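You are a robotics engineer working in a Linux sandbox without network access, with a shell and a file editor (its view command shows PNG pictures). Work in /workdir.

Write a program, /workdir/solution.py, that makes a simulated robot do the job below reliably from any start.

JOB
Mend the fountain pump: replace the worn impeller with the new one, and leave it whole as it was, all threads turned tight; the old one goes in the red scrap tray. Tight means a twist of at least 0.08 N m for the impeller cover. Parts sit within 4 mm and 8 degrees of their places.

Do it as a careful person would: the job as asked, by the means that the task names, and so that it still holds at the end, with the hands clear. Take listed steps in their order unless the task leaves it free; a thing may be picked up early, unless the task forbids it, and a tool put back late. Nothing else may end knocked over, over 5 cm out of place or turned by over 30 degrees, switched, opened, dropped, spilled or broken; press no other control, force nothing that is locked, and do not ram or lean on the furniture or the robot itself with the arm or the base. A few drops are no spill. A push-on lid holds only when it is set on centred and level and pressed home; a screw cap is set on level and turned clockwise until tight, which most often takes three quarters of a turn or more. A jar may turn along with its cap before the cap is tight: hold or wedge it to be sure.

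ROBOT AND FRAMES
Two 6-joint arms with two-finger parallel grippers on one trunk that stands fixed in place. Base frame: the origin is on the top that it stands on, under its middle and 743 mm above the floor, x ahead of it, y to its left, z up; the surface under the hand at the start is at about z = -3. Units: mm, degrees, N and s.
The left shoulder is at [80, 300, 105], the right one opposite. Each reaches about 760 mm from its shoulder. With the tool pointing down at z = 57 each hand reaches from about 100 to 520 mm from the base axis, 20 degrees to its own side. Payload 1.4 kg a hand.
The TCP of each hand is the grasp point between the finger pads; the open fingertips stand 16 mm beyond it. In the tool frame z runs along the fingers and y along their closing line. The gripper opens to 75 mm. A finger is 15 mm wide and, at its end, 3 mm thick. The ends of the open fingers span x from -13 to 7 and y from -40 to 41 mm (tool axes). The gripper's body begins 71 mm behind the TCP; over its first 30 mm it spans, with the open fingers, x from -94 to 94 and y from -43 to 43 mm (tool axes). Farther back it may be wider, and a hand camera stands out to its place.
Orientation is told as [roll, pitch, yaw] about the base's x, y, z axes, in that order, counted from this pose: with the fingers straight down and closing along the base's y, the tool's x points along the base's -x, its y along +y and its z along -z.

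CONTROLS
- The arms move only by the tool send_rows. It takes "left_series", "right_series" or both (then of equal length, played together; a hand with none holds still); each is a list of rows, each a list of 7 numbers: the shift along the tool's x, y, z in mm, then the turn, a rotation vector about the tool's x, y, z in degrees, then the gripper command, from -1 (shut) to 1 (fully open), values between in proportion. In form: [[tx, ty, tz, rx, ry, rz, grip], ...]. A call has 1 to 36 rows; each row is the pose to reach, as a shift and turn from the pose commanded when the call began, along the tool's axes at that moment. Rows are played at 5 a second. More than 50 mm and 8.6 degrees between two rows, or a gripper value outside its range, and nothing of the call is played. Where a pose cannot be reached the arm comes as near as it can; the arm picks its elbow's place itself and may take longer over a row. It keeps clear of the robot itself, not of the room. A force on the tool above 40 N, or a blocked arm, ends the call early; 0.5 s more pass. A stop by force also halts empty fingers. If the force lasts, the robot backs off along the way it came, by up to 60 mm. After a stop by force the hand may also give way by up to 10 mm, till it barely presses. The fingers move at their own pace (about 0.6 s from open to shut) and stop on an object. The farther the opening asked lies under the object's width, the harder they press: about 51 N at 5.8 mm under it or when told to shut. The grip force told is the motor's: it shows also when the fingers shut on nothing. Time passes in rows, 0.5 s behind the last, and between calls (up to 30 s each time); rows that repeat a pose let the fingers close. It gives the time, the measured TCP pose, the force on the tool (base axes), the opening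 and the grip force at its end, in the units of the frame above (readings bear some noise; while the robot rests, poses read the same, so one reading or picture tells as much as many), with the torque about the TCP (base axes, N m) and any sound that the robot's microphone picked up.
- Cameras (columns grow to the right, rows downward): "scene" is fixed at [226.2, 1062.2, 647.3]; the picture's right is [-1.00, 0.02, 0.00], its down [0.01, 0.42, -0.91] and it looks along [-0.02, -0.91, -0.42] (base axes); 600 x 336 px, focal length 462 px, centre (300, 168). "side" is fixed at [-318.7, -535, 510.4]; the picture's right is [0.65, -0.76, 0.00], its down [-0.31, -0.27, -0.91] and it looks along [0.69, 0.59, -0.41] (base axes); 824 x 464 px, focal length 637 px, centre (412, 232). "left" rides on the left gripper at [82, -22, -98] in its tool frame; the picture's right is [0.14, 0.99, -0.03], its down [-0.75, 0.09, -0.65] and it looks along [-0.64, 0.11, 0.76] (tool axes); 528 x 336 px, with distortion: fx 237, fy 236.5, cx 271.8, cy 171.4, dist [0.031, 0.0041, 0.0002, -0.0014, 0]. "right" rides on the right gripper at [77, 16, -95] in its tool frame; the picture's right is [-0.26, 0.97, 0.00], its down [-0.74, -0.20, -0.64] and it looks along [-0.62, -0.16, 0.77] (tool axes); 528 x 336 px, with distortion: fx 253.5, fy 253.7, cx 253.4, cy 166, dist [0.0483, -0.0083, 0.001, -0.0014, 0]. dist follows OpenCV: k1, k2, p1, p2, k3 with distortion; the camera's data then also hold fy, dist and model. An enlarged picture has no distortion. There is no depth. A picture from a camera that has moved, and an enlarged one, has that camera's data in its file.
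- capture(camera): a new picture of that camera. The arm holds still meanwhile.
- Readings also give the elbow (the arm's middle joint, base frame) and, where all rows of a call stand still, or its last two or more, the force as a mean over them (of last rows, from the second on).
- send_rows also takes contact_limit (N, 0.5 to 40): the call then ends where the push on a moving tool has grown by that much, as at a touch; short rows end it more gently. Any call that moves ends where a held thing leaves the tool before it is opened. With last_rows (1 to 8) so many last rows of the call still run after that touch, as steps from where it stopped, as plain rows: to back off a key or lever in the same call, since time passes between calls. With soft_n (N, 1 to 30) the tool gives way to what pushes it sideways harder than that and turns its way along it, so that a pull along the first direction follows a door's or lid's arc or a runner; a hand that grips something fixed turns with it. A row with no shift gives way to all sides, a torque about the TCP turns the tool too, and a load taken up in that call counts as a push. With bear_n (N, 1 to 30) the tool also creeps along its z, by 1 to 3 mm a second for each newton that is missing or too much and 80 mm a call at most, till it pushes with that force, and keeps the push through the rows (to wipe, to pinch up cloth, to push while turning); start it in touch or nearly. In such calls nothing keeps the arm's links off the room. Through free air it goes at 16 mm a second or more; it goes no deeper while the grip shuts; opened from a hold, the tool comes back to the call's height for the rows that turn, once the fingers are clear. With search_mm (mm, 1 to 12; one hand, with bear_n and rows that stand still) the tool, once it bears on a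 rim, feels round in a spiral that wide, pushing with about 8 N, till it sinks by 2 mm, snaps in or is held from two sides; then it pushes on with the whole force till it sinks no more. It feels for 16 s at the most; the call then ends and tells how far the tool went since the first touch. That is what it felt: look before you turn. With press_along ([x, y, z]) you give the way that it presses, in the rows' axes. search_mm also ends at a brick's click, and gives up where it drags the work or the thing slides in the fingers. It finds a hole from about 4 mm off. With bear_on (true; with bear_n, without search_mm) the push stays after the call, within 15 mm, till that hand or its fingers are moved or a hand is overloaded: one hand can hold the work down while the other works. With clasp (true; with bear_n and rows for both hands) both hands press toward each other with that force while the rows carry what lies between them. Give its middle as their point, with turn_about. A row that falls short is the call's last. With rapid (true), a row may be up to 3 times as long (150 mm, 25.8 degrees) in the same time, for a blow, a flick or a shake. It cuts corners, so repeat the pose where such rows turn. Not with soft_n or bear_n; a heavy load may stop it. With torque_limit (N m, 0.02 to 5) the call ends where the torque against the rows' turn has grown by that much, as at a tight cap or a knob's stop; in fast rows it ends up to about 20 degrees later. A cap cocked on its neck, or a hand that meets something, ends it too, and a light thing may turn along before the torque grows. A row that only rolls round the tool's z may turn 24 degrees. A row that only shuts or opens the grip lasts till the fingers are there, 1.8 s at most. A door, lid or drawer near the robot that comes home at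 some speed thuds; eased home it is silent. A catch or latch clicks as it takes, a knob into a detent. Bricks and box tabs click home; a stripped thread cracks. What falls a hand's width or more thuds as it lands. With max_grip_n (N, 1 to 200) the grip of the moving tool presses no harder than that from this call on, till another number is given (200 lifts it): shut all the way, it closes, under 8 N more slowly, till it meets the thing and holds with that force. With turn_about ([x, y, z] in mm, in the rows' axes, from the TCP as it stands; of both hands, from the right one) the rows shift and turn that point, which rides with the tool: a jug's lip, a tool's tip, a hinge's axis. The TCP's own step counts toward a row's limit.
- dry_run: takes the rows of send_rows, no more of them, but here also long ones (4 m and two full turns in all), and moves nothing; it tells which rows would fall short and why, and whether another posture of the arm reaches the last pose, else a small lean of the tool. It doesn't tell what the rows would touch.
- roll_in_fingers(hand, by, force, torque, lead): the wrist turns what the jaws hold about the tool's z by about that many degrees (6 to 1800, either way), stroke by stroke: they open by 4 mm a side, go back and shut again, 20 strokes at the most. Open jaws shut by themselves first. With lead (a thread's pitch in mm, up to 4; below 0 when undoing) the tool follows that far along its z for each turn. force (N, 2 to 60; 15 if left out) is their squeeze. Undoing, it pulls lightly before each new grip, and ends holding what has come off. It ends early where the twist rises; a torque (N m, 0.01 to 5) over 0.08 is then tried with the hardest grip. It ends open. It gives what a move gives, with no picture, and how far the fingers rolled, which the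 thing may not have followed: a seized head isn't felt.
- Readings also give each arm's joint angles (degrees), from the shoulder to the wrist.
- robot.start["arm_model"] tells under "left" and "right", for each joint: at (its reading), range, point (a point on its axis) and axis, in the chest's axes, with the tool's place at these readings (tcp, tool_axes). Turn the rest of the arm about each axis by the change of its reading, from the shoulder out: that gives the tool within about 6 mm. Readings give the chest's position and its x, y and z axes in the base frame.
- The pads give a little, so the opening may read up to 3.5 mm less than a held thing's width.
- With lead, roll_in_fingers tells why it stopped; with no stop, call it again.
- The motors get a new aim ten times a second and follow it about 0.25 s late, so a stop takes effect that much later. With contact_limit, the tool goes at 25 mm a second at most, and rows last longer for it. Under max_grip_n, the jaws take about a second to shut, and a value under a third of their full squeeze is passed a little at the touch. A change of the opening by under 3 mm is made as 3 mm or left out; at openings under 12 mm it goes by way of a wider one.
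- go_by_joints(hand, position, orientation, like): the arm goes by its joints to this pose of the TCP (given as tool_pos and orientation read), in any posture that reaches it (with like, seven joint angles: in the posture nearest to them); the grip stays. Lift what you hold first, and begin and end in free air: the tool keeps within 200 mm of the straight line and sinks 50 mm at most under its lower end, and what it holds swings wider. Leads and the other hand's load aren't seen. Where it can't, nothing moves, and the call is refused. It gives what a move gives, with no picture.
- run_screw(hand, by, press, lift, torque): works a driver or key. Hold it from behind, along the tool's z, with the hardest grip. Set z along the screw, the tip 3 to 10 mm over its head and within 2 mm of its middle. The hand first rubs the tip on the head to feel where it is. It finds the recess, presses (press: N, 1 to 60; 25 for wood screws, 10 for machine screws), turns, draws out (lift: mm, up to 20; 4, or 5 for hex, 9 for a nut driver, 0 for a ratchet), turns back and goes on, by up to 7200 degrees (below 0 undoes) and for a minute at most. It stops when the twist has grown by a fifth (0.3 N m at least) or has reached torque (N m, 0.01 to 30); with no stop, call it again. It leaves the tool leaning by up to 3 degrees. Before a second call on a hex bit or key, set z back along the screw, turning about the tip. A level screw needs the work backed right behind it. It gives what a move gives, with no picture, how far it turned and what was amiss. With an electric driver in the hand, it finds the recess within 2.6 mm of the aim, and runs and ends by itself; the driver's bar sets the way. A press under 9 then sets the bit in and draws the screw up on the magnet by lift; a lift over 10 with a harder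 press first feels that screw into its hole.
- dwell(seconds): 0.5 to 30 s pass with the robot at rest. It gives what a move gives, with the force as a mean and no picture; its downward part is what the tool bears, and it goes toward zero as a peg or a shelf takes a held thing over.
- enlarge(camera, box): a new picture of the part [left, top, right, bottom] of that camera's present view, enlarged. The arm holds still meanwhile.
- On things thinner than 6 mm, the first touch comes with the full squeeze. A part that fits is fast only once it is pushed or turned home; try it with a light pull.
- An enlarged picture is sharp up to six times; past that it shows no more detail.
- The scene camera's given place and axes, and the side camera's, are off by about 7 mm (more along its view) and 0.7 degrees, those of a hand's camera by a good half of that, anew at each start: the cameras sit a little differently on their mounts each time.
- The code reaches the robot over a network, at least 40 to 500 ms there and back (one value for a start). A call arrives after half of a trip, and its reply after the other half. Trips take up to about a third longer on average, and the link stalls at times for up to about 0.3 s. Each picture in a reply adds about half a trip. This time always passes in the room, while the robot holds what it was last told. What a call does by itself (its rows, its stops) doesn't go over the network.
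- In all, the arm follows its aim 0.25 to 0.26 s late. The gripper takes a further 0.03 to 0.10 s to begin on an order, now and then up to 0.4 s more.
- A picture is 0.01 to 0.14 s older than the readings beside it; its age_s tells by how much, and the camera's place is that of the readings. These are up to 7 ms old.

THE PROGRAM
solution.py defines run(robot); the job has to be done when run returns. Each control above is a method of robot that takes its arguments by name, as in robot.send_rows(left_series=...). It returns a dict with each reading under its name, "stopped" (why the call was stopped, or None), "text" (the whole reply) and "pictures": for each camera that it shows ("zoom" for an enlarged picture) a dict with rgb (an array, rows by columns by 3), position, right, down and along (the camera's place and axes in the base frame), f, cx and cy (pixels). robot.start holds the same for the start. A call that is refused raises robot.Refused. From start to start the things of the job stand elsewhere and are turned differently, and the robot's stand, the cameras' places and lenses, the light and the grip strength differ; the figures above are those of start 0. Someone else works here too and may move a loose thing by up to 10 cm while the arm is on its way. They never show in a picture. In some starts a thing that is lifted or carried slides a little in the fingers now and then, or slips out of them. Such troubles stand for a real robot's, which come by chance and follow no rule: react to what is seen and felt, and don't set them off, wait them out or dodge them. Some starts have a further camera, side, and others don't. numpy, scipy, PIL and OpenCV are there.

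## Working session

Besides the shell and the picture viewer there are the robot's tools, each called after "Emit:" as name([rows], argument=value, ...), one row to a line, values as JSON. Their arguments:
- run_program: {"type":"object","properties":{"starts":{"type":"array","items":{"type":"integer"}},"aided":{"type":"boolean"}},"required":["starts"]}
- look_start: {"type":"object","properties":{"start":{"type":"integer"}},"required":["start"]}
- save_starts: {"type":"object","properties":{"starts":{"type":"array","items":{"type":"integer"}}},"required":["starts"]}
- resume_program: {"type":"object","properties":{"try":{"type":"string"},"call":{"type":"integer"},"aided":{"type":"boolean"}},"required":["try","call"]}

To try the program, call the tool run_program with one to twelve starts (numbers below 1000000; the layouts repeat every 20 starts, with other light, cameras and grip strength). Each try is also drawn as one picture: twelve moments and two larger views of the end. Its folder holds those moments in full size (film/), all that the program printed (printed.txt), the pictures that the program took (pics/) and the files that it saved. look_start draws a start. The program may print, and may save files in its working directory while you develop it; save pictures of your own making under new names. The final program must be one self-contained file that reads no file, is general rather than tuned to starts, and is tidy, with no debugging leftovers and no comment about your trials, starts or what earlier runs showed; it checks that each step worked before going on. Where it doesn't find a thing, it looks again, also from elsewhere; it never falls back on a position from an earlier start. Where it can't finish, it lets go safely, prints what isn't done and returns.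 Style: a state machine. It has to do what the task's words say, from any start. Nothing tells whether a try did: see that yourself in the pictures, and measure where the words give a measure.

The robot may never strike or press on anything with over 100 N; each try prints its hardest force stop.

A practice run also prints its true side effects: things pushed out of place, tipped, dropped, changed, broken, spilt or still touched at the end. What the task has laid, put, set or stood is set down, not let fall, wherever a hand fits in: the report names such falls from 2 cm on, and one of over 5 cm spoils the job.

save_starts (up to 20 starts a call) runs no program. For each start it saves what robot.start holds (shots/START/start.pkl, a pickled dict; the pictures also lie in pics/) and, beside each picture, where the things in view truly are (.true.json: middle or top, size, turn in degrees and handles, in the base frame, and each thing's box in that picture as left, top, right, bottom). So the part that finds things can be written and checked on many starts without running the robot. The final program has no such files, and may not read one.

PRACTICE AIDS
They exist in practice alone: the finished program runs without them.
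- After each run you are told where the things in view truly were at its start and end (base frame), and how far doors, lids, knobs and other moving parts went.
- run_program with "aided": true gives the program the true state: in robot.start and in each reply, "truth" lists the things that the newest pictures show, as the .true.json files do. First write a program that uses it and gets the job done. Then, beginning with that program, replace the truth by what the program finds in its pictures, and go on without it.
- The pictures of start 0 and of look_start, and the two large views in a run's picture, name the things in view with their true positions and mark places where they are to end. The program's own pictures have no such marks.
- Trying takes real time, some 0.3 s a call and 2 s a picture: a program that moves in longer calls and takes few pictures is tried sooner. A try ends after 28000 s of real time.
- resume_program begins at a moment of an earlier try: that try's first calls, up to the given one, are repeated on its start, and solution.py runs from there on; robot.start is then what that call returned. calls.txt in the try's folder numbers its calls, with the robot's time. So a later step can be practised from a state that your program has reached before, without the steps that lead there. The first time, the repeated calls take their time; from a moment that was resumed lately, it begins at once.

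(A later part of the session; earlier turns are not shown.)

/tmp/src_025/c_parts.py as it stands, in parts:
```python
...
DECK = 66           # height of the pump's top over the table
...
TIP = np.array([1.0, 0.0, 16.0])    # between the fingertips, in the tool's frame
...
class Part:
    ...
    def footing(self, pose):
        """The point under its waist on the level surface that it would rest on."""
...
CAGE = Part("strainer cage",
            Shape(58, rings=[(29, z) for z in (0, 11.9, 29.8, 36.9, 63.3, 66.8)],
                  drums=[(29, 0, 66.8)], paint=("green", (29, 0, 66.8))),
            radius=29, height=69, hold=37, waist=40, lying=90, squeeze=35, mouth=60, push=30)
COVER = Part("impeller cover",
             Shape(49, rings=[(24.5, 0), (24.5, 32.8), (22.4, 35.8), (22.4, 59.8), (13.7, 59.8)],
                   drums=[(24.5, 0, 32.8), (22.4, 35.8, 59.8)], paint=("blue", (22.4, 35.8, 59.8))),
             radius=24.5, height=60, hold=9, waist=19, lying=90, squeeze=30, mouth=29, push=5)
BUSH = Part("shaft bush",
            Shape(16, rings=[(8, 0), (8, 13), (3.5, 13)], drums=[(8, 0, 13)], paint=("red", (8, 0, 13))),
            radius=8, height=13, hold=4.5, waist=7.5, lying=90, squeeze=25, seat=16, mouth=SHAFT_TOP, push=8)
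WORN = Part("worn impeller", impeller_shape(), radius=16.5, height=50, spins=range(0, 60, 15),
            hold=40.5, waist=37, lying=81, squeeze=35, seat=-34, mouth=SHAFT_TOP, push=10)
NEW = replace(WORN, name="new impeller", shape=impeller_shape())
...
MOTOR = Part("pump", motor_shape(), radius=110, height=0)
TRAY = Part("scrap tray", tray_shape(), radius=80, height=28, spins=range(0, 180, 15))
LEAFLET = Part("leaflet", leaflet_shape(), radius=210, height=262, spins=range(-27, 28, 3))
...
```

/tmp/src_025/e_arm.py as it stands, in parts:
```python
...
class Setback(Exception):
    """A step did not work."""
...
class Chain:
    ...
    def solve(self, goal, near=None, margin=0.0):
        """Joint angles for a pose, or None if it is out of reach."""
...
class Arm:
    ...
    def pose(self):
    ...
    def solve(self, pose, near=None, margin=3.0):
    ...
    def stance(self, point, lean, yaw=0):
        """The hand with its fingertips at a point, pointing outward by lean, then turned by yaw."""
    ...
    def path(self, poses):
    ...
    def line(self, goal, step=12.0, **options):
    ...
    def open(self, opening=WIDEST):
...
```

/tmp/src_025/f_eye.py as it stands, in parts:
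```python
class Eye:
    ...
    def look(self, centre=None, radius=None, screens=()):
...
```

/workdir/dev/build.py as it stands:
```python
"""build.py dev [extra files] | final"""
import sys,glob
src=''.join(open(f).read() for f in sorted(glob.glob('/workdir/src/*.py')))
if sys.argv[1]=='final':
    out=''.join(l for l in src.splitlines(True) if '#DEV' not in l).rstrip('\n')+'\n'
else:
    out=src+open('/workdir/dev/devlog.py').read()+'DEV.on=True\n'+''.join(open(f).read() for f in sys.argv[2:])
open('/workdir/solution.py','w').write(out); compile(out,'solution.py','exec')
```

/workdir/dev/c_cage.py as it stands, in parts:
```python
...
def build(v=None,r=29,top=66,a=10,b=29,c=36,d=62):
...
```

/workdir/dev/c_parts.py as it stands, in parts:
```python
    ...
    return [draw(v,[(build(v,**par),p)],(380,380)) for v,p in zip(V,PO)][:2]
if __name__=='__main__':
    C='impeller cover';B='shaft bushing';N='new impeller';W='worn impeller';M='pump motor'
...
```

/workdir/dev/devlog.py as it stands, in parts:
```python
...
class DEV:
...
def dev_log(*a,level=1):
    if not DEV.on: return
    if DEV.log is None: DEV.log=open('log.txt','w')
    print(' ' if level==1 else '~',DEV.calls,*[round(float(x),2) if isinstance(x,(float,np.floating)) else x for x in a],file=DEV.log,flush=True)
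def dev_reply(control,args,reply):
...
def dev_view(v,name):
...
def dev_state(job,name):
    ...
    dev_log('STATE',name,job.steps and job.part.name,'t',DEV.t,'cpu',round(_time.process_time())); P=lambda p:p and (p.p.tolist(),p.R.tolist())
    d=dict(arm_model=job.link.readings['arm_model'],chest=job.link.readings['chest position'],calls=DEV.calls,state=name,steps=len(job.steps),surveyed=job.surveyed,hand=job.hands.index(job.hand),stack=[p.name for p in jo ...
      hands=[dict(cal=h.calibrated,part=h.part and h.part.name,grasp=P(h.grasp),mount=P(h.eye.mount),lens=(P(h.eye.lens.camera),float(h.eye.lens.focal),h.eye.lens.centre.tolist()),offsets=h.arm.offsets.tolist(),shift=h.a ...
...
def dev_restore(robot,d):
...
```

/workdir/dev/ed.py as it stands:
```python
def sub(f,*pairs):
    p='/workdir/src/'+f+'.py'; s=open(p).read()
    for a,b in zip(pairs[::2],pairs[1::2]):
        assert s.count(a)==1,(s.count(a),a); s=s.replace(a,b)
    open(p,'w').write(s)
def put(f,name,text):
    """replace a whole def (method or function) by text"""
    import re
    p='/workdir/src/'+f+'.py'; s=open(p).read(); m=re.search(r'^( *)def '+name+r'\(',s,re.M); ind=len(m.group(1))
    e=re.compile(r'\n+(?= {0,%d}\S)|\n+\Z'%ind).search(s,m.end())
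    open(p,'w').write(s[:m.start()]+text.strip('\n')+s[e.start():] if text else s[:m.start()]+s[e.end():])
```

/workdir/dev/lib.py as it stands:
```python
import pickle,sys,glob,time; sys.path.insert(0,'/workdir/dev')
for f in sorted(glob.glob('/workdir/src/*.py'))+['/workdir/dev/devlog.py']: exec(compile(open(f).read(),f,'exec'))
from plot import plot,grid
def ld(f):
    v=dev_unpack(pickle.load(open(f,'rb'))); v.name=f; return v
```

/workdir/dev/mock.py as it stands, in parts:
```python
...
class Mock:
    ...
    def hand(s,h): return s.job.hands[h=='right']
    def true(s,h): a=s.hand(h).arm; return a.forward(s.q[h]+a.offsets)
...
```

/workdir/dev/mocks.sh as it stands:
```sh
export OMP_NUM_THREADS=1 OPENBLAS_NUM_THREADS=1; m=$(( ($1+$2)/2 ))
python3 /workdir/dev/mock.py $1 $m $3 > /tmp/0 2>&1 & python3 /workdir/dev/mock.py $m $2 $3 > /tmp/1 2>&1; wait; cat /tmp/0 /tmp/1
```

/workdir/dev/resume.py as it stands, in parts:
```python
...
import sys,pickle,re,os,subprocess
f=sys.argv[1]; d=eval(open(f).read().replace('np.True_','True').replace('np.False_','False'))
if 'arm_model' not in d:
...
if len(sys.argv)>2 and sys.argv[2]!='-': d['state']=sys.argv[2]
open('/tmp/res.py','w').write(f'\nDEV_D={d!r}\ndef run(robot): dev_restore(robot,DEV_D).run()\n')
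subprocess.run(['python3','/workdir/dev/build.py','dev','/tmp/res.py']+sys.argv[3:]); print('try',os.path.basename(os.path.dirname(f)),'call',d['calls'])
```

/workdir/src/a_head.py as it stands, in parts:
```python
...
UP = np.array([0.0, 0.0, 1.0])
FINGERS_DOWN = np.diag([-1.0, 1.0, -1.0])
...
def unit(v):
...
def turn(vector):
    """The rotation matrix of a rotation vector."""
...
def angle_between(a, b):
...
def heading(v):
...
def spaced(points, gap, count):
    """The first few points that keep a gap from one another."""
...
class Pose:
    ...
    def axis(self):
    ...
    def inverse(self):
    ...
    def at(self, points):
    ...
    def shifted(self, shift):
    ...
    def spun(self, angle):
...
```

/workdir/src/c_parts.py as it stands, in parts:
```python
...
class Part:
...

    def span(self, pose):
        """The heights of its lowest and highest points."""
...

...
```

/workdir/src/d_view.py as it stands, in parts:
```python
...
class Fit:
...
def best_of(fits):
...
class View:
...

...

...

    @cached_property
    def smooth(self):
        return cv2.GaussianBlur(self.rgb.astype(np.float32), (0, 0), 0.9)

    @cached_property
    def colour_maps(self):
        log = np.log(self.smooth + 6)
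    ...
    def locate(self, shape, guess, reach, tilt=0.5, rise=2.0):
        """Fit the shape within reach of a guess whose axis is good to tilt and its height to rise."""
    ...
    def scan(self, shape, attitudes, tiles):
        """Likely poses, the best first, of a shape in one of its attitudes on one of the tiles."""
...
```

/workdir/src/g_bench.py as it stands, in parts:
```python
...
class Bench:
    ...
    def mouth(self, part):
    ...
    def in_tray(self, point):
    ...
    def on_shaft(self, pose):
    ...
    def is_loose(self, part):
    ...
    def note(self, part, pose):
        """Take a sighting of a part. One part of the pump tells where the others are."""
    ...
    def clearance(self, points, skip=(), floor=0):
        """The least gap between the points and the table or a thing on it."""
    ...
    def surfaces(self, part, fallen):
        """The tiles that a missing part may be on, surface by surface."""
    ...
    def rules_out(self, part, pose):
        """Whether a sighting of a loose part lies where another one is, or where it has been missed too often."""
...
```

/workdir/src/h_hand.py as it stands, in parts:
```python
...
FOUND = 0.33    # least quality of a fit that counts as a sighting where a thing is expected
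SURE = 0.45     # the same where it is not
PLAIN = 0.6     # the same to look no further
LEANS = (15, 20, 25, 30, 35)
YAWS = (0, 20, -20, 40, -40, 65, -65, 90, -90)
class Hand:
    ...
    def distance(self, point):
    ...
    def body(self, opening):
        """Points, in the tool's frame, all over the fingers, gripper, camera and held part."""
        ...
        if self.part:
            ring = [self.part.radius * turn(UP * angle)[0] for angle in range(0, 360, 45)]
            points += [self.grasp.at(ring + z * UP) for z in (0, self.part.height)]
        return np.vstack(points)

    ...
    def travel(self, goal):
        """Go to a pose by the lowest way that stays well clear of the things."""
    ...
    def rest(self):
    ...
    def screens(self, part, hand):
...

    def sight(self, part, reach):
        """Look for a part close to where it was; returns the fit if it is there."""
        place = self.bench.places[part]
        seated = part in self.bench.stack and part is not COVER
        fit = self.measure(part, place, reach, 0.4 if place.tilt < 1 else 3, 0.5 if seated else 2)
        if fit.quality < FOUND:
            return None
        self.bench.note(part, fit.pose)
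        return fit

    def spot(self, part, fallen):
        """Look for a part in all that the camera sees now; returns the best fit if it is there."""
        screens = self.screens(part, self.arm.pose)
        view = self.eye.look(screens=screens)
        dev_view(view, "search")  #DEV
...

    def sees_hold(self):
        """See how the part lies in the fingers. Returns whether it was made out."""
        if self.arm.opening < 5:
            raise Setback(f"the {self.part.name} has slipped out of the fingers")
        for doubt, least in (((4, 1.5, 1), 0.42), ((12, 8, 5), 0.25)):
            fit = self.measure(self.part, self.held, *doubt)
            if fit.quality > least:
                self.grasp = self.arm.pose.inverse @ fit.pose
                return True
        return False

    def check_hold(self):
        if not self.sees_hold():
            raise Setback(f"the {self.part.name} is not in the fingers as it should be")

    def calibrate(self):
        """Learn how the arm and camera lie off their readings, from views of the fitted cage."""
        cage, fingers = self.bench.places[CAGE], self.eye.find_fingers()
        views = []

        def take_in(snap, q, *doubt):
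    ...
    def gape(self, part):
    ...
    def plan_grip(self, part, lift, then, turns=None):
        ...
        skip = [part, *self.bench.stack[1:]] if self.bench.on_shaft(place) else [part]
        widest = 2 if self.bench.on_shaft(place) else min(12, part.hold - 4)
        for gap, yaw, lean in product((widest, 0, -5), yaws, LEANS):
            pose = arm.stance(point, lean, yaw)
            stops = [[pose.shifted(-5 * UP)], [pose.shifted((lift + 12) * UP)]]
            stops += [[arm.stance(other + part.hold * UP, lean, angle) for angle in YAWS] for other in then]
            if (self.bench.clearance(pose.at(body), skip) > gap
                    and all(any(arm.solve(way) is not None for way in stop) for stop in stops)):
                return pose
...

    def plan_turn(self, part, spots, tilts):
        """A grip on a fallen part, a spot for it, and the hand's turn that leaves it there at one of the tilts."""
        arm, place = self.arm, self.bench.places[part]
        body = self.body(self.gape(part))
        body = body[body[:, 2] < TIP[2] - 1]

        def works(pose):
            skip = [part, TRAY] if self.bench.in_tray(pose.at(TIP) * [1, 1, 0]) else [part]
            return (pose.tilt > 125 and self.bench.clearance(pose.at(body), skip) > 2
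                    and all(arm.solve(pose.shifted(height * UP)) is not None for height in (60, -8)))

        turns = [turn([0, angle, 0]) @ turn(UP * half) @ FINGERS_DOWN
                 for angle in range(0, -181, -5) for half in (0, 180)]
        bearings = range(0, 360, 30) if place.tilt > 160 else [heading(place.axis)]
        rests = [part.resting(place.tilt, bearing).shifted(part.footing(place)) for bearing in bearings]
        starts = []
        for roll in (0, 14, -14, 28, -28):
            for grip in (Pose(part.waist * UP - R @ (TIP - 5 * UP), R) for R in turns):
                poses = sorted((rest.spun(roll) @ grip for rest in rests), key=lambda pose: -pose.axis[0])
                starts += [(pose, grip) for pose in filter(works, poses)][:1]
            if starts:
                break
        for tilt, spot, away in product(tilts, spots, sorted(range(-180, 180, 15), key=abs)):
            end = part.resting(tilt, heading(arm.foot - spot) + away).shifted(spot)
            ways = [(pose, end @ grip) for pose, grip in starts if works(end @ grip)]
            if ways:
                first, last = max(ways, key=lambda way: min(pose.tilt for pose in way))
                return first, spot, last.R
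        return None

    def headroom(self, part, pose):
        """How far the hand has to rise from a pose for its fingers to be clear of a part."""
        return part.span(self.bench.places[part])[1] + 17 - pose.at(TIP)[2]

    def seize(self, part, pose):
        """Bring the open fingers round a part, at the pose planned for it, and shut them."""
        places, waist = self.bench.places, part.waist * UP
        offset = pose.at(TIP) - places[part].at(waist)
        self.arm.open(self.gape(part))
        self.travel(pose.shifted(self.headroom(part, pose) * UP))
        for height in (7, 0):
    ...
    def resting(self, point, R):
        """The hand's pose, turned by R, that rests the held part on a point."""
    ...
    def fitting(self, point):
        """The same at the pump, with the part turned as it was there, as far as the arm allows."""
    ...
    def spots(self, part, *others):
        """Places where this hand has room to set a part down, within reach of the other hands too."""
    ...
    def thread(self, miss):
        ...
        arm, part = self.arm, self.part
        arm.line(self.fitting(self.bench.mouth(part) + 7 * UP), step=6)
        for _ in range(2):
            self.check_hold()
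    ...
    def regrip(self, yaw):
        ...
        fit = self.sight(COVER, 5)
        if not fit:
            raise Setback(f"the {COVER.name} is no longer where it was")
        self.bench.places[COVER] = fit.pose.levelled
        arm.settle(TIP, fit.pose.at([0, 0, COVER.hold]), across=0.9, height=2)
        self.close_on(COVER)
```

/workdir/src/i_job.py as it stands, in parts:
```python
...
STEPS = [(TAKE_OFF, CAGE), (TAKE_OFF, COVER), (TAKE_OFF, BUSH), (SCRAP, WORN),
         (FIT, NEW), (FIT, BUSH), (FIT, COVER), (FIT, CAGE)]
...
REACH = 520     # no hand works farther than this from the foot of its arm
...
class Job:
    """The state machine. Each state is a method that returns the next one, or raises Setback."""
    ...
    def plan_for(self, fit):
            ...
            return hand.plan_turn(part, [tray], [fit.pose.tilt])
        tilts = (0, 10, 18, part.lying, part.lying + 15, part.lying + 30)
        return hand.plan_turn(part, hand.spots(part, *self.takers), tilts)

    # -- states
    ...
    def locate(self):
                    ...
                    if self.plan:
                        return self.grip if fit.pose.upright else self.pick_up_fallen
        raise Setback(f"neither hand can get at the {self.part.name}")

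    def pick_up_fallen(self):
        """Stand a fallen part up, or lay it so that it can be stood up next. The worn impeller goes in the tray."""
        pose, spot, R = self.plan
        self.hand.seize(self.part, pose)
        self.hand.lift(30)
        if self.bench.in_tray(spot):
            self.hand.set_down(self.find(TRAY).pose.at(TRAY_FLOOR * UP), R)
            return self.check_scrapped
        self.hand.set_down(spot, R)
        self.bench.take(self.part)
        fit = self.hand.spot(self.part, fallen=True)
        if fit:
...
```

```bash
cd /workdir; cat > dev/t_case.py <<'E'
from lib import *
import collections
def load(run,k=-1,name='locate'):
    f=sorted(glob.glob(f'/workdir/runs/{run}/state_*_{name}.txt'))[k] if isinstance(k,int) else f'/workdir/runs/{run}/state_{k}.txt'
    d=eval(open(f).read().replace('np.True_','True').replace('np.False_','False'))
    class R: start=pickle.load(open('/workdir/shots/0/start.pkl','rb'))
    R.start['arm_model']=d['arm_model']; R.start['chest position']=d['chest']
    return dev_restore(R,d)
if __name__=='__main__':
  for run,k in (('027_start64','342_recover'),('027_start69','208_recover'),('027_start72','162_recover'),('027_start77','123_recover'),('027_start70',-2)):
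    j=load(run,k); p=j.part; x=j.bench.places[p]; print(run,p.name,x.p,round(x.tilt),round(heading(x.axis)),{o.name[-6:]:v.p[:2].round().tolist() for o,v in j.bench.places.items()})
    for h in j.hands:
        if x.upright: continue
        C=collections.Counter(); body=h.body(h.gape(p)); body=body[body[:,2]<15]
        for b in (range(0,360,30) if x.tilt>160 else [heading(x.axis)]):
          for roll in (0,14,-14,28,-28):
            for a in range(0,-181,-5):
                for half in (0,180):
                    R=turn([0,a,0])@turn(UP*half)@FINGERS_DOWN; pose=p.resting(x.tilt,b).shifted(p.footing(x)).spun(roll)@Pose(p.waist*UP-R@(TIP-5*UP),R)
                    if pose.tilt>125: C[half,bool(j.bench.clearance(pose.at(body),[p])>2),h.arm.solve(pose.shifted(60*UP)) is not None,h.arm.solve(pose.shifted(-8*UP)) is not None]+=1
        print('  ',h.arm.side,round(h.distance(x.p)),len(h.spots(p)),dict(C))
  print(h.arm.chain.limits)
E
cd dev; python3 t_case.py | sed 's/True/T/g;s/False/F/g'
```

```text
027_start64 shaft bush [425.16  69.95   7.19] 90 -40 {'pump': [286.0, 80.0], 'shaft': [286.0, 80.0], 'peller': [263.0, 352.0], 'eaflet': [501.0, 193.0], 'p tray': [281.0, -220.0], 'r cage': [300.0, 228.0], ' cover': [151.0, 39.0], 't bush': [425.0, 70.0]}
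   left 434 6 {(0, F, F, F): 48, (180, F, F, F): 102, (0, F, F, T): 8, (0, F, T, T): 46}
   right 515 6 {(0, F, F, F): 65, (180, F, F, F): 60, (180, F, F, T): 5, (0, F, F, T): 2, (180, F, T, T): 37, (0, F, T, T): 35}
027_start69 shaft bush [296.58 215.55  -1.59] 0 0 {'pump': [295.0, 160.0], 'shaft': [295.0, 160.0], 'peller': [150.0, 92.0], 'eaflet': [498.0, 280.0], 'p tray': [279.0, -101.0], 'r cage': [300.0, 321.0], ' cover': [149.0, -11.0], 't bush': [297.0, 216.0]}
027_start72 strainer cage [151.59 258.19  69.19] 180 -116 {'pump': [327.0, 144.0], 'shaft': [327.0, 144.0], 'peller': [439.0, 156.0], 't bush': [327.0, 144.0], ' cover': [327.0, 144.0], 'eaflet': [572.0, 228.0], 'p tray': [309.0, -144.0], 'r cage': [152.0, 258.0]}
   left 101 6 {(0, F, F, T): 75, (180, F, F, F): 585, (180, T, F, F): 129, (0, T, F, T): 35, (0, T, F, F): 112, (0, T, T, F): 19, (0, F, F, F): 453, (180, F, T, F): 4, (180, T, T, F): 2, (0, F, T, F): 26}
   right 567 6 {(0, F, F, F): 539, (180, F, F, F): 463, (180, T, F, F): 129, (0, T, F, F): 160, (0, F, T, T): 6, (180, F, F, T): 34, (0, F, F, T): 9, (180, F, T, T): 92, (180, T, T, T): 2, (0, T, F, T): 4, (0, T, T, T): 2}
027_start77 strainer cage [163.92 145.17  29.47] 90 11 {'pump': [242.0, 79.0], 'shaft': [242.0, 79.0], 'peller': [232.0, 222.0], 't bush': [242.0, 79.0], ' cover': [242.0, 79.0], 'eaflet': [444.0, 54.0], 'p tray': [282.0, -240.0], 'r cage': [164.0, 145.0]}
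   left 190 6 {(0, F, F, F): 6, (180, F, F, F): 53, (0, F, F, T): 23, (0, F, T, T): 73, (180, F, T, T): 43, (180, F, F, T): 6}
   right 456 6 {(0, F, F, F): 55, (180, F, F, F): 59, (180, F, F, T): 6, (0, F, F, T): 9, (180, F, T, T): 37, (0, F, T, T): 38}
027_start70 shaft bush [ 304.22 -375.96    4.53] 89 105 {'pump': [271.0, 74.0], 'shaft': [271.0, 74.0], 'peller': [293.0, -73.0], 'eaflet': [488.0, 4.0], 'p tray': [288.0, -171.0], 'r cage': [300.0, 241.0], ' cover': [264.0, 382.0], 't bush': [304.0, -376.0]}
   left 719 6 {(0, F, F, F): 94, (180, F, F, F): 94, (180, T, F, F): 10, (0, T, F, F): 10}
   right 258 6 {(0, F, T, T): 51, (180, F, T, T): 73, (180, T, T, T): 10, (0, T, T, T): 4, (0, T, F, F): 6, (0, F, F, F): 38, (180, F, F, T): 15, (180, F, F, F): 6, (0, F, F, T): 5}
[[-148.  173.]
 [ -88.  118.]
 [   2.  175.]
 [ -88.   88.]
 [   2.  178.]
 [-118.  118.]]
```

```bash
cd /workdir && cat dev/mock.py | cut -c1-260
```

```text
"""mock.py first last [move]: planning only, with a perfect arm and perfect sight"""
from lib import *
import traceback,io,contextlib
class Mock:
    class Refused(Exception): pass
    def __init__(s,n,move):
        s.rng=np.random.default_rng(n); s.start=pickle.load(open(f'/workdir/shots/{n%20}/start.pkl','rb')); s.move=move
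        import json
        T={t['name']:t for f in glob.glob(f'/workdir/shots/{n%20}/pics/*.true.json') for t in json.load(open(f))['things']}
        P=lambda k,z:Pose([*T[k]['centre'][:2],z],turn(UP*T[k]['yaw']))
        s.w={p:P('strainer cage',DECK+p.seat) for p in(MOTOR,WELL,WORN,BUSH,COVER,CAGE)}; s.w[NEW]=P('new impeller',0); s.w[TRAY]=P('scrap tray',0); s.leaf=P('pump leaflet',0); s.w[LEAFLET]=s.leaf@Pose([0,-97,2],turn(UP*90))
        s.w[WORN].R=turn(UP*s.rng.uniform(0,360))
        s.w0={p:x.R for p,x in s.w.items()}
        s.pose={h:Pose(s.start[h+'_tool_pos'],Rotation.from_euler('xyz',s.start[h+'_orientation'],degrees=True).as_matrix()@FINGERS_DOWN) for h in('left','right')}
        s.ch={h:Chain(s.start['arm_model'][h],np.array(s.start['chest position'])) for h in s.pose}; s.q={h:s.ch[h].home for h in s.pose}
        s.off={h:s.rng.normal(0,[0,.5,.7,2.5,1.3,2]) for h in s.pose}
        s.width={h:75. for h in s.pose}; s.hold={h:None for h in s.pose}; s.rows=0; s.calls=0; s.job=None; s.turned=0; s.least=(99,); s.lleaf=(999,); s.ymax=0; s.drops=[]; s.text=''; s.turns=0
    def floor(s,p): return 4*(norm((p-s.w[TRAY].p)[:2])<50)
    def hand(s,h): return s.job.hands[h=='right']
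    def true(s,h): a=s.hand(h).arm; return a.forward(s.q[h]+a.offsets)
    def reply(s):
        o=dict(stopped=None,text=s.text,t=0); s.calls+=1; s.text=''
        for h,p in s.pose.items():
            p=s.ch[h].forward(s.q[h])
            o.update({h+'_tool_pos':p.p,h+'_orientation':Rotation.from_matrix(p.R@FINGERS_DOWN).as_euler('xyz',degrees=True),h+'_joint angles':np.insert(s.q[h],2,0),h+'_grip_width':s.width[h]})
        return o
    def send_rows(s,left_series=None,right_series=None,**k):
        h='left' if left_series else 'right'; rows=left_series or right_series; p0=s.pose[h]; last=np.zeros(7); assert len(rows)<=36
        for r in np.array(rows):
            assert norm(r[:3]-last[:3])<50 and norm(turn_vector(turn(r[3:6])@turn(last[3:6]).T))<8.6; last=r; s.rows+=1
            s.pose[h]=p0@Pose(r[:3],turn(r[3:6])); q=s.ch[h].solve(s.pose[h],s.q[h],-.5); assert q is not None,('unreachable',s.q[h]); s.q[h]=q; T=s.true(h)
            if s.hold[h]:
                p,g=s.hold[h]; new=T@g; on=norm((new.p-s.w[MOTOR].p)[:2])<8; floor=DECK+p.seat if on else s.floor(p.footing(new))
                fix=new.shifted(UP*max(0,floor-p.span(new)[0]))
                if p is COVER and on and (s.turned<360 or new.p[2]<DECK+4):
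                    t=s.turned+wrap(heading(new.R[:,0])-heading(s.w[p].R[:,0])); s.turned=np.clip(t,0,360)
                    fix=Pose([*new.p[:2],DECK+s.turned/120],turn(UP*max(0,-t))@new.R) if s.turned<360 or new.p[2]<DECK+3 else fix
                if p is CAGE and on and new.p[2]<DECK-1 and len(s.job.steps)==1: s.text='heard: snap'
                a=s.hand(h).arm; q=a.chain.solve((fix@g.inverse).shifted(-a.shift),q+a.offsets,-20)-a.offsets; s.q[h]=q; s.w[p]=new=fix
                if 'drop' in s.move and not on and p.span(new)[0]>15 and s.rng.random()<.004 and len(s.drops)<2:
                    for k in range(99):
                        x=p.resting(s.rng.choice([0,p.lying,p.lying,p.lying,180*(p is not BUSH)]),s.rng.uniform(0,360)).shifted(new.p*[1,1,0]+turn(UP*s.rng.uniform(0,360))[0]*s.rng.uniform(0,90)); B=Bench(); B.places={o:y for o,y in s.w.items() if o is not p}
                        if min(norm(x.at([0,0,p.height/2])[:2]-c)-r for c,r,_ in B.obstacles())>p.radius+12 and s.leaf.inverse.at(x.p)[1]<-96-p.radius-10: break
                    s.w[p]=x; s.hold[h]=None; s.width[h]=0; s.drops.append(f'{p.name[-5:]} {x.p.round()} {x.tilt:.0f} {heading(x.axis):.0f}'); s.pose[h]=s.ch[h].forward(s.q[h]); return dict(s.reply(),stopped='slip')
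            if s.calls>4:
                B=Bench(); B.places={p:x for p,x in s.w.items() if (norm((x.p-T.at(TIP))[:2])>25 or p is MOTOR) and p is not LEAFLET}
                for x in s.hold.values(): x and B.places.pop(x[0],0)
                pts=T.at(s.hand(h).body(s.width[h]))
                if norm((s.w[MOTOR].p-T.at(TIP))[:2])>12 and pts[:,2].min()>8: s.least=min(s.least,(round(B.clearance(pts[pts[:,2]>20])),s.state))
                l=s.leaf.inverse.at(pts); s.lleaf=min(s.lleaf,(round(np.maximum((-96+l[:,2]*.45-l[:,1])*.9,abs(l[:,0])-210).min()),s.state)); s.ymax=max(s.ymax,abs(pts[:,1]).max())
        w=(rows[-1][6]+1)*37.5; T=s.true(h)
        if w>1:
            if s.hold[h]:
                p=s.hold[h][0]; x=s.w[p]
                if x.tilt>3: s.w[p]=p.resting(0 if x.tilt<25 else p.lying if x.tilt<150 else 180,heading(x.axis)).shifted(p.footing(x)-(x.axis*[1,1,0]*p.waist if x.tilt<25 else 0))
            s.hold[h]=None; s.width[h]=w
        elif not s.hold[h]:
            c=[p for p in(CAGE,COVER,BUSH,WORN,NEW) if norm(s.w[p].at([0,0,p.hold if s.w[p].upright else p.waist])-T.at(TIP))<7]
            s.width[h]=2*c[0].radius-1.4 if c else 0; s.hold[h]=(c[0],T.inverse@s.w[c[0]]) if c else None
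        return s.reply()
    def enlarge(s,camera,box):
        o=s.reply(); l=s.hand(camera).eye.lens; c=s.ch[camera].forward(s.q[camera])@l.camera
        assert min(box)>=0 and box[2]<=528 and box[3]<=336 and box[2]>box[0]+8,box
        o['pictures']={'zoom':dict(rgb=np.full((336,528,3),128,np.uint8),position=c.p,right=c.R[:,0],down=c.R[:,1],along=c.R[:,2],f=l.focal,cx=l.centre[0],cy=l.centre[1])}; return o
def vis(v,shape):
    p=next(p for p in M.w if p.shape is shape); pose=M.w[p]; P,px,_,_=v.edges(shape,pose,shape.width/6)
    w=View(v.rgb,v.camera,v.focal,v.centre,[v.screens[0]]+[(o.shape,x) for o,x in M.w.items() if o not in(p,TRAY,WELL)])
    return p,pose,(v.contains(px)&~w.blind(P)).mean()
def locate(v,shape,guess,reach,tilt=.5,rise=2):
    if shape.width==30: return Fit(guess,.9,0)
    p,pose,k=vis(v,shape); shown=np.ones(32)
    if p is WORN: shown[-24:]=np.repeat([0,1,1,0,1,1],4)
    return Fit(Pose(pose.p.copy(),pose.R),.7*min(1,k/.6)*(k>.3)*(norm(pose.p-guess.p)<reach+3+2*rise),shown)
def scan(v,shape,att,tiles):
    p,pose,k=vis(v,shape); return [pose] if k>(.35 if p is LEAFLET else .55) and norm(pose.p-v.camera.p)<600 and norm((tiles-pose.p)[:,:2]).min()<70 else []
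def cal(e,*a): e.arm.offsets=M.off[e.arm.side]
Hand.bareness=lambda h,s:(h.face(PATCH,Pose(s)),1)[1]; View.locate=locate; View.scan=scan; Eye.calibrate=cal; Arm.FRICTION=np.zeros(6); Arm.STIFFNESS=np.ones(6)*1e3
def dev_state(job,name):
    M.job=job; M.state=name
    M.turns+=name=='pick_up_fallen'
    if 'move' in M.move and name=='locate' and M.rng.random()<.25:
        c=[p for p in(CAGE,COVER,BUSH,NEW,TRAY) if M.w[p].p[2]<3 and not(p is TRAY and M.w[WORN].p[2]<10)]
        if not c: return
        p=c[M.rng.integers(len(c))]
        for k in range(30):
            x=M.w[p].shifted(turn(UP*M.rng.uniform(0,360))[0]*M.rng.uniform(30,100)); B=Bench(); B.places={o:y for o,y in M.w.items() if o is not p}
            if min(norm(x.p[:2]-c)-r for c,r,_ in B.obstacles())>p.radius+20 and M.leaf.inverse.at(x.p)[1]<-96-p.radius-20: M.w[p]=x; break
import lib; lib.dev_state=dev_state; lib.dev_log=lambda *a,**k:0
for n in range(int(sys.argv[1]),int(sys.argv[2])):
    M=Mock(n,' '.join(sys.argv[3:])); t0=time.time(); err=''; out=io.StringIO()
    try:
        with contextlib.redirect_stdout(out): run(M)
    except Exception as e: err=f'{M.state}: {e!r} '+' '.join(f'{f.name}:{f.lineno}' for f in traceback.extract_tb(e.__traceback__)[2:])
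    ok=all(norm(M.w[p].p-M.w[MOTOR].at([0,0,p.seat]))<2 for p in(NEW,BUSH,COVER,CAGE)) and norm(M.w[WORN].p-M.w[TRAY].p)<45 and M.turned<1
    err+=' spin '+' '.join(f'{wrap(heading(M.w[p].R[:,0])-heading(M.w0[o][:,0]),p.shape.period or 360):.0f}' for p,o in((NEW,WORN),(BUSH,BUSH),(COVER,COVER),(CAGE,CAGE)))
    print(n,'ok' if ok else 'FAIL',M.calls,M.rows,f'{time.time()-t0:.0f}s',*M.least,'leaf',*M.lleaf,'y',round(M.ymax),err,M.drops,M.turns,' | '.join(dict.fromkeys(l[-75:] for l in out.getvalue().split('\n') if l and 'slip' not in l and 'mended' not in l and 'N
```

```bash
cd /workdir && PYTHONPATH=dev python3 - <<'E'
from ed import *
put('h_hand','measure','''    def close_up(self, part, place, slack):
        radius = np.hypot(part.radius, part.height / 2) + slack
        return self.eye.look(place.at([0, 0, part.height / 2]), max(radius, 28), self.screens(part, self.arm.pose))

    def measure(self, part, guess, reach, tilt=0.4, rise=2.0):
        return self.close_up(part, guess, reach + 2 * rise).locate(part.shape, guess, reach, tilt, rise)
''')
put('h_hand','sight','''    def sight(self, part, reach):
        """Look for a part close to where it was, tipped a little if need be; returns the fit if it is there."""
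        place = self.bench.places[part]
        seated = part in self.bench.stack and part is not COVER
        fit = self.measure(part, place, reach, 0.4 if place.tilt < 1 else 3, 0.5 if seated else 2)
        if fit.quality < SURE and self.bench.is_loose(part):
            tipped = self.measure(part, place, reach + 6, 8)
            if tipped.quality > max(SURE, fit.quality + 0.08):
                fit = tipped
        if fit.quality < FOUND:
            return None
        self.bench.note(part, fit.pose)
        return fit
''')
put('h_hand','sees_hold','''    def sees_hold(self):
        """See how the part lies in the fingers, where it may have slid down. Returns whether it was made out."""
        part, held = self.part, self.held
        if self.arm.opening < 5:
            raise Setback(f"the {part.name} has slipped out of the fingers")
        fit = self.measure(part, held, 4, 1.5, 1)
        if fit.quality < SURE:
            view = self.close_up(part, held.shifted(-12 * UP), 22)
            fit = best_of([fit, *(view.locate(part.shape, held.shifted(-drop * UP), 10, 4, 3)
                                  for drop in range(0, 33, 8))])
            fit = best_of([fit, view.locate(part.shape, fit.pose, 8, 8, 2)])
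        if fit.quality > FOUND:
            self.grasp = self.arm.pose.inverse @ fit.pose
        return fit.quality > FOUND
''')
put('h_hand','check_hold','''    def check_hold(self):
        if not self.sees_hold():
            raise Setback(f"the {self.part.name} is not in the fingers as it should be")

    def check_firm_hold(self):
        self.check_hold()
        if self.grasp.inverse.at(TIP)[2] > self.part.hold + self.part.radius / 4 + 2:
            raise Setback(f"the {self.part.name} has slid in the fingers")
''')
sub('h_hand','''        arm.line(self.fitting(self.bench.mouth(part) + 7 * UP), step=6)
''','''        self.check_firm_hold()
        arm.line(self.fitting(self.bench.mouth(part) + 7 * UP), step=6)
''',
'''        for gap, yaw, lean in product((widest, 0, -5), yaws, LEANS):
''','''        ways = [*product((widest, 0), yaws, LEANS), *product((0, -5), yaws, (*LEANS, 8, 0, -8))]
        for gap, yaw, lean in ways:
''',
'''            if (self.bench.clearance(pose.at(body), skip) > gap
''','''            if (self.bench.clearance(pose.at(body), skip, floor=-np.inf) > gap
''',
'''        widest = 2 if self.bench.on_shaft(place) else min(12, part.hold - 4)
''','''        widest = 2 if self.bench.on_shaft(place) else 12
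''')
put('h_hand','plan_turn','''    def plan_turn(self, part, spots, tilts):
        """A grip on a fallen part, a spot for it, and the hand's turn that leaves it there at one of the tilts.

        Where it is left lying, it lies so that a grip from its top, which can stand it up, is open.
        """
        arm, place = self.arm, self.bench.places[part]
        body = self.body(self.gape(part))
        body = body[body[:, 2] < TIP[2] - 1]

        def works(pose, floor=0):
            skip = [part, TRAY] if self.bench.in_tray(pose.at(TIP) * [1, 1, 0]) else [part]
            return (pose.tilt > 125 and self.bench.clearance(pose.at(body), skip, floor + 2) > 0
                    and all(arm.solve(pose.shifted(height * UP)) is not None for height in (60, -8)))

        def grips(angles):
            turns = (turn([0, -angle, 0]) @ turn(UP * half) @ FINGERS_DOWN for angle in angles for half in (0, 180))
            return [Pose(part.waist * UP - R @ (TIP - 5 * UP), R) for R in turns]

        footing = part.footing(place)
        bearings = range(0, 360, 30) if place.tilt > 160 else [heading(place.axis)]
        rests = [part.resting(place.tilt, bearing).shifted(footing) for bearing in bearings]
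        starts, steep, plans = [], grips([55]), []
        for roll in (0, 14, -14, 28, -28):
            for grip in grips(range(0, 181, 5)):
                poses = sorted((rest.spun(roll) @ grip for rest in rests), key=lambda pose: -pose.axis[0])
                starts += [(pose, grip) for pose in poses if works(pose, min(0, footing[2]))][:1]
            if starts:
                break
        for tilt, away, spot in product(tilts, sorted(range(-180, 180, 15), key=abs), spots):
            bearing = heading(arm.foot - spot) + away
            end, lying = (part.resting(angle, bearing).shifted(spot) for angle in (tilt, part.lying))
            ways = [(pose, end @ grip) for pose, grip in starts if works(end @ grip)]
            if ways:
                first, last = max(ways, key=lambda way: min(pose.tilt for pose in way))
                plans.append((first, spot, last.R))
                if part is WORN or abs(tilt - 90) > 60 or any(works(lying @ grip) for grip in steep):
                    return plans[-1]
        return plans[0] if plans else None

    def plan_shove(self, part):
        """The ends of a push with the shut fingers that takes a hemmed-in part out into the open, or None."""
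        place, body = self.bench.places[part], self.body(0)
        floor = part.footing(place)[2]
        middle = np.r_[place.at([0, 0, part.height / 2])[:2], floor + 6]
        hull = place.at(part.hull)

        def rooms(way):
            return np.array([self.bench.clearance(hull + far * way, [part], -np.inf) for far in range(0, 121, 20)])

        ways = [turn(UP * angle)[0] for angle in range(0, 360, 10)]
        ways = [way for way in ways if rooms(way)[1:5].min() > min(rooms(way)[0] - 3, 8) and floor < DECK / 2]
        for way in sorted(ways, key=lambda way: -np.minimum(rooms(way), 80).sum()):
            behind = ((middle - hull) @ way).max() + 12
            for more, yaw, lean in product((0, 15), YAWS, (15, 0, 30, -12)):
                first = self.arm.stance(middle - (behind + more) * way, lean, yaw)
                poses = [first.shifted(far * way) for far in np.linspace(0, more + 70, 4)]
                if (all(self.bench.clearance(pose.at(body), [part][:step], floor) > 2 for step, pose in enumerate(poses))
                        and all(self.arm.solve(pose.shifted(height * UP)) is not None
                                for pose in poses for height in (0, 80))):
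                    return first, poses[-1]
        return None

    def shove(self, part, first, last):
        self.arm.open(4)
        self.travel(first.shifted(self.headroom(part, first) * UP))
        self.arm.line(first, step=8)
        self.arm.line(last, step=2.5, free=False)
        self.bench.note(part, self.bench.places[part].shifted(55 * unit(last.p - first.p)))
        self.arm.line(self.arm.pose.shifted(self.headroom(part, last) * UP), step=8)
''')
sub('h_hand','''            ring = [self.part.radius * turn(UP * angle)[0] for angle in range(0, 360, 45)]
            points += [self.grasp.at(ring + z * UP) for z in (0, self.part.height)]
''','''            points.append(self.grasp.at(self.part.hull))
''')
sub('c_parts','''    def span(self, pose):''','''    @cached_property
    def hull(self):
        return np.array([self.radius * turn(UP * angle)[0] + z * UP
                         for angle in range(0, 360, 45) for z in (0, self.height)])

    def span(self, pose):''')
sub('i_job','''        tilts = (0, 10, 18, part.lying, part.lying + 15, part.lying + 30)
        return hand.plan_turn(part, hand.spots(part, *self.takers), tilts)
''','''        standing = [tilt for tilt in (0, 10, 18, 27) if tilt < 20 or not part.shape.period]
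        standing += [180 - tilt for tilt in standing if part is BUSH]
        lying = [part.lying + more for more in (0, 15, 30)]
        return hand.plan_turn(part, hand.spots(part, *self.takers), standing + lying)
''','''                        return self.grip if fit.pose.upright else self.pick_up_fallen
        raise Setback(f"neither hand can get at the {self.part.name}")
''','''                        return self.grip if fit.pose.upright else self.pick_up_fallen
        return self.shove_free

    def shove_free(self):
        """Push a loose part out of a place where no grip fits."""
        for self.hand in self.nearest(self.bench.places[self.part].p):
            if self.bench.is_loose(self.part) and self.hand.distance(self.bench.places[self.part].p) < REACH:
                self.find(self.part)
                plan = self.hand.plan_shove(self.part)
                if plan:
                    self.hand.shove(self.part, *plan)
                    return self.retry
        raise Setback(f"neither hand can get at the {self.part.name}")
''')
E
cat > dev/t_turn.py <<'E'
from lib import *
import json,collections
rng=np.random.default_rng(int(sys.argv[1])); C=collections.Counter(); t0=time.time()
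for it in range(int(sys.argv[2])):
    n=rng.integers(20)
    class R: start=pickle.load(open(f'/workdir/shots/{n}/start.pkl','rb'))
    j=Job(R); B=j.bench; T={t['name']:t for f in glob.glob(f'/workdir/shots/{n}/pics/*.true.json') for t in json.load(open(f))['things']}
    P=lambda k,z:Pose([*T[k]['centre'][:2],z],turn(UP*T[k]['yaw'])); p=[CAGE,COVER,BUSH,WORN,NEW][it%5]; j.steps=STEPS[it%5:]
    B.stack=B.stack[:B.stack.index(WORN if p is NEW else p)]; B.note(MOTOR,P('strainer cage',DECK)); B.note(TRAY,P('scrap tray',0)); leaf=P('pump leaflet',0)
    B.note(LEAFLET,leaf@Pose([0,-96,0],turn(UP*90)))
    if p is not NEW: B.note(NEW,P('new impeller',0))
    for o in (CAGE,COVER,BUSH):
        if o is not p and o not in B.stack: B.note(o,Pose(next(s for h in j.nearest(B.places[MOTOR].p) for s in h.spots(o))))
    room=lambda x:B.clearance(x.at(p.hull),[p],-np.inf)+4
    while 1:
        x=p.resting(rng.choice([0,0,180*(p is not BUSH),*[p.lying]*5]),rng.uniform(0,360)).shifted(B.places[MOTOR].p*[1,1,0]+turn(UP*rng.uniform(0,360))[0]*rng.uniform(0,190))
        if room(x)>0: break
    if 45<x.tilt<135 and not p.shape.period:
        w=unit(np.cross(x.axis,UP))*rng.choice([-2,2])
        for k in range(int(rng.exponential(30))):
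            if room(x.shifted(w))>0: x=x.shifted(w)
    B.note(p,x); j.find=lambda p:Fit(B.places[p],1,np.ones(32)); hist=''; x0=x; r0=room(x)
    for k in range(7):
        s=j.locate().__name__; x=B.places[p]
        if s=='grip': hist+='G'; break
        if s=='pick_up_fallen':
            first,spot,Rl=j.plan; y=Pose(x.p,Rl@first.R.T@x.R); hist+='t'
            if B.in_tray(spot): hist+='G'; break
            B.note(p,p.resting(0 if abs(y.tilt-90)>55 else p.lying,heading(y.axis)+rng.normal(0,3)).shifted(spot)); continue
        pl=next(filter(None,(h.plan_shove(p) for h in j.nearest(x.p) if h.distance(x.p)<REACH)),None)
        if not pl: hist+='-'; break
        hist+='s'; B.note(p,x.shifted(55*unit(pl[1].p-pl[0].p)))
    C[hist]+=1
    if hist[-1]!='G': print(n,p.name,hist,x0.p.round(),round(x0.tilt),round(heading(x0.axis)),'room',round(r0),'feet',[round(h.distance(x0.p)) for h in j.hands],'end',x.p.round())
print(C.most_common(),time.time()-t0)
E
cd dev; export OMP_NUM_THREADS=1 OPENBLAS_NUM_THREADS=1; python3 t_turn.py 1 70 > /tmp/a 2>&1 & python3 t_turn.py 2 70 > /tmp/b 2>&1; wait; cat /tmp/a /tmp/b
```

```text
18 worn impeller - [312. 249.   0.] 0 0 room 2 feet [257, 604] end [312. 249.   0.]
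1 shaft bush - [ 250. -188.    8.] 90 145 room 0 feet [524, 221] end [ 250. -188.    8.]
11 worn impeller - [366.  -8.   0.] 0 0 room 1 feet [434, 423] end [366.  -8.   0.]
[('G', 24), ('tG', 23), ('ttG', 16), ('-', 3), ('stG', 3), ('sttG', 1)] 122.92276954650879
11 new impeller - [473.  -6.  11.] 81 -165 room 4 feet [514, 507] end [473.  -6.  11.]
9 shaft bush - [584.  -0.   8.] 90 76 room 36 feet [604, 604] end [584.  -0.   8.]
[('ttG', 22), ('G', 21), ('tG', 17), ('stG', 6), ('-', 2), ('sssttG', 1), ('sstG', 1)] 171.0124843120575
```

```bash
cd /workdir && PYTHONPATH=dev python3 - <<'E'
from ed import *
put('h_hand','spot','''    def candidates(self, part, fallen):
        """Fits of a part at the likeliest places in all that the camera sees now."""
        screens = self.screens(part, self.arm.pose)
        view = self.eye.look(screens=screens)
        dev_view(view, "search")  #DEV
        reach, tilt, rise = (7, 1, 4) if self.calibrated else (15, 4, 14)
        for attitudes, tiles in product(part.attitudes(fallen), self.bench.surfaces(part, fallen)):
            guesses = [guess for guess in view.scan(part.shape, attitudes, tiles)
                       if not self.bench.rules_out(part, guess)]
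            for point in spaced(map(part.footing, guesses), min(part.radius + 10, 60), 4 if len(tiles) > 9 else 2):
                close = self.eye.look(point + part.height / 2 * UP, part.radius + 55, screens)
                dev_view(close, "close")  #DEV
                fits = [close.locate(part.shape, guess, reach, tilt if guess.upright else 5, rise)
                        for guess in close.scan(part.shape, attitudes, point[None])[:2 + len(attitudes) // 8]]
                yield best_of(fit for fit in fits if not self.bench.rules_out(part, fit.pose))

    def spot(self, part, fallen):
        """Look for a part in all that the camera sees now; returns the best fit if it is there."""
        least, fits = FOUND if part is TRAY else SURE, []
        for fit in filter(None, self.candidates(part, fallen)):
            if fit.quality > (PLAIN if self.bench.is_loose(part) else least):
                return fit
            fits.append(fit)
        if fallen and fits and best_of(fits).quality < least:
            fits.append(self.measure(part, best_of(fits).pose, 16, tilt=8))
        return best_of(fit for fit in fits if fit.quality > least)
''')
sub('i_job','''        if not fit:
            raise Setback(f"the {part.name} is nowhere to be seen")
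''','''        if not fit:
            self.setbacks += 2
            raise Setback(f"the {part.name} is nowhere to be seen")
''')
E
python3 - <<'E'
s=open('/workdir/dev/devlog.py').read()
s=s.replace("    if not DEV.on: return\n    dev_log('STATE'","    if not DEV.on: return\n    if DEV.calls>1250: job.setbacks=99\n    dev_log('STATE'")
open('/workdir/dev/devlog.py','w').write(s)
E
cd dev; cat > /tmp/t.py <<'E'
import sys; sys.path.insert(0,'/workdir/dev')
from lib import *
for f,r in(('f321_134_new',22),('f338_146_new',16)):
    v=ld(f'/workdir/runs/027_start73/{f}.pkl'); t=time.time(); g=Pose(*v.d['guess' if r==22 else 'fit']); x=v.locate(NEW.shape,g,r,8,2); print(f,x.quality,x.pose.p,x.pose.tilt,time.time()-t)
for run,f,part in(('027_start70','f163',COVER),('027_start70','f173',COVER),('027_start70','f183',COVER),('025_start74','f432',COVER),('025_start74','f227',WORN),('027_start64','f178',CAGE),('027_start63','f614',CAGE),('027_start76','f467',BUSH)):
    v=ld(glob.glob(f'/workdir/runs/{run}/{f}_*.pkl')[0]); held=Pose(*v.d['guess']); t=time.time()
    fits=[v.locate(part.shape,held.shifted(-drop*UP),10,4,3) for drop in range(0,33,8)]; fit=best_of(fits); fit2=v.locate(part.shape,fit.pose,8,8,2)
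    print(run,f,[round(float(x.quality),2) for x in fits+[fit2]],fit2.pose.p-held.p,round(angle_between(fit2.pose.axis,held.axis)),round(time.time()-t,1))
E
python3 /tmp/t.py
```

```text
f321_134_new 0.6214169592910352 [363.52 -69.97  -2.01] 13.295588978575413 24.213292360305786
f338_146_new 0.6302882188931599 [362.71 -71.64  -3.12] 12.224828217048136 9.922947645187378
027_start70 f163 [0.18, 0.29, 0.61, 0.6, 0.4, 0.61] [  0.04  -0.87 -21.03] 1 2.3
027_start70 f173 [0.22, 0.28, 0.6, 0.6, 0.38, 0.6] [ -0.71   0.8  -19.77] 2 2.2
027_start70 f183 [0.25, 0.49, 0.66, 0.41, 0.38, 0.66] [  6.46   1.42 -16.41] 1 2.5
025_start74 f432 [0.36, 0.61, 0.61, 0.4, 0.38, 0.61] [ -0.1   -0.34 -15.65] 0 2.3
025_start74 f227 [0.54, 0.53, 0.16, 0.19, 0.19, 0.54] [ 7.15  2.41 -3.94] 4 13.6
027_start64 f178 [0.21, 0.56, 0.35, 0.25, 0.26, 0.56] [ 1.48 -1.07 -8.73] 8 2.1
027_start63 f614 [0.37, 0.35, 0.29, 0.28, 0.3, 0.37] [ 0.24  0.13 -0.82] 0 2.2
027_start76 f467 [0.51, 0.33, 0.34, 0.25, 0.08, 0.51] [ 0.2  -0.01 -0.38] 5 3.1
```

```bash
cd /workdir && sh dev/mocks.sh 0 20 2>&1 | cut -c1-7 | tr '\n' ' '; sh dev/mocks.sh 0 20 drop 2>&1 | grep -v "^[0-9]* ok" | cut -c1-330
cat > dev/resumes.py <<'E'
"""resumes.py nsteps statefiles...: one solution.py that resumes at whichever state matches the time; stops after nsteps steps"""
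import sys,os,subprocess
D={}
for f in sys.argv[2:]:
    d=eval(open(f).read().replace('np.True_','True').replace('np.False_','False')); r=os.path.dirname(f)
    t=next(float(l.split()[1]) for l in open(r+'/calls.txt') if l.split()[0]==str(d['calls'])); D[t]=d; print(os.path.basename(r),d['calls'],t)
open('/tmp/res.py','w').write(f'''
DEV_D={D!r}
def run(robot):
    job=dev_restore(robot,DEV_D[min(DEV_D,key=lambda t:abs(t-robot.start['t']))]); job.steps=job.steps[:{sys.argv[1]}]; job.run()
''')
subprocess.run(['python3','/workdir/dev/build.py','dev','/tmp/res.py'])
E
ls runs/027_start70/state_2[6-9]*; python3 dev/resumes.py 1 runs/027_start64/state_342_recover.txt runs/027_start69/state_208_recover.txt runs/027_start77/state_123_recover.txt runs/027_start70/state_284_locate.txt runs/027_start73/state_319_locate.txt
```

```text
0 ok 44 1 ok 45 2 ok 44 3 ok 44 4 ok 45 5 ok 44 6 ok 46 7 ok 44 8 ok 46 9 ok 44 10 ok 4 11 ok 4 12 ok 4 13 ok 4 14 ok 4 15 ok 4 16 ok 4 17 ok 4 18 ok 4 19 ok 4 12 FAIL 586 2857 48s 4 pick_up_fallen leaf 75 grip y 596  spin 0 33 -17 33 [' bush [236. 412.   8.] 90 -152', ' bush [312. 448.   8.] 90 51'] 12 
13 FAIL 486 2421 40s 3 pick_up_fallen leaf 7 pick_up_fallen y 471  spin -4 -23 -144 27 ['cover [320. 350.  24.] 90 144', 'eller [ 147. -244.   11.] 81 -111'] 1 shove_free: neither hand can get at the worn impeller | locate: the worn impeller is nowhere to be seen
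runs/027_start70/state_284_locate.txt
027_start64 342 618.9
027_start69 208 375.6
027_start77 123 283.3
027_start70 284 568.0
027_start73 319 584.1
```

Emit:
resume_program(try="027_start77", call=123)

```text
start 77: the program ran to its end; ended at 872 s after 222 calls; force stops 1, the hardest at 47 N; side effects: none; picture: runs/028_start77/film.png
truly, at the start (base frame, mm): new impeller middle [237.0, 222.0, 25.0], turned -70.0 degrees; foam ring middle [245.0, 82.0, 114.0], turned -86.0 degrees; impeller cover middle [245.0, 82.0, 95.0], turned -86.0 degrees; strainer cage middle [245.0, 82.0, 101.0], turned -86.0 degrees; red scrap tray top [289.0, -247.0, 4.0], turned -100.0 degrees; scrap tray middle [289.0, -247.0, 14.0], turned -100.0 degrees; pump motor middle [248.0, 46.0, 48.0], turned -86.0 degrees; pump leaflet middle [540.0, 84.0, 132.0], turned -72.0 degrees
truly, at the end (base frame, mm): new impeller middle [282.0, 216.0, 13.0], turned -81.0 degrees; foam ring middle [245.0, 82.0, 114.0], turned -86.0 degrees; impeller cover middle [245.0, 82.0, 95.0], turned -86.0 degrees; strainer cage middle [313.0, 342.0, 29.0], turned -82.0 degrees; red scrap tray top [289.0, -247.0, 4.0], turned -100.0 degrees; scrap tray middle [289.0, -247.0, 14.0], turned -100.0 degrees; pump motor middle [248.0, 46.0, 48.0], turned -86.0 degrees; pump leaflet middle [541.0, 84.0, 132.0], turned -72.0 degrees
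shove_free: neither hand can get at the strainer cage
shove_free: neither hand can get at the strainer cage
shove_free: neither hand can get at the strainer cage
pick_up_fallen: the left arm was stopped: stopped in row 9 (left hand): the force on the tool passed its limit at 47 N (the readings are from after the stop); the commanded pose is now the measured one
shove_free: the left arm fell short of its aim
pick_up_fallen: the left arm was stopped: stopped in row 35 (left hand): the arm was blocked (forearm on something outside); the commanded pose is now the measured one
The pump is mended.
```

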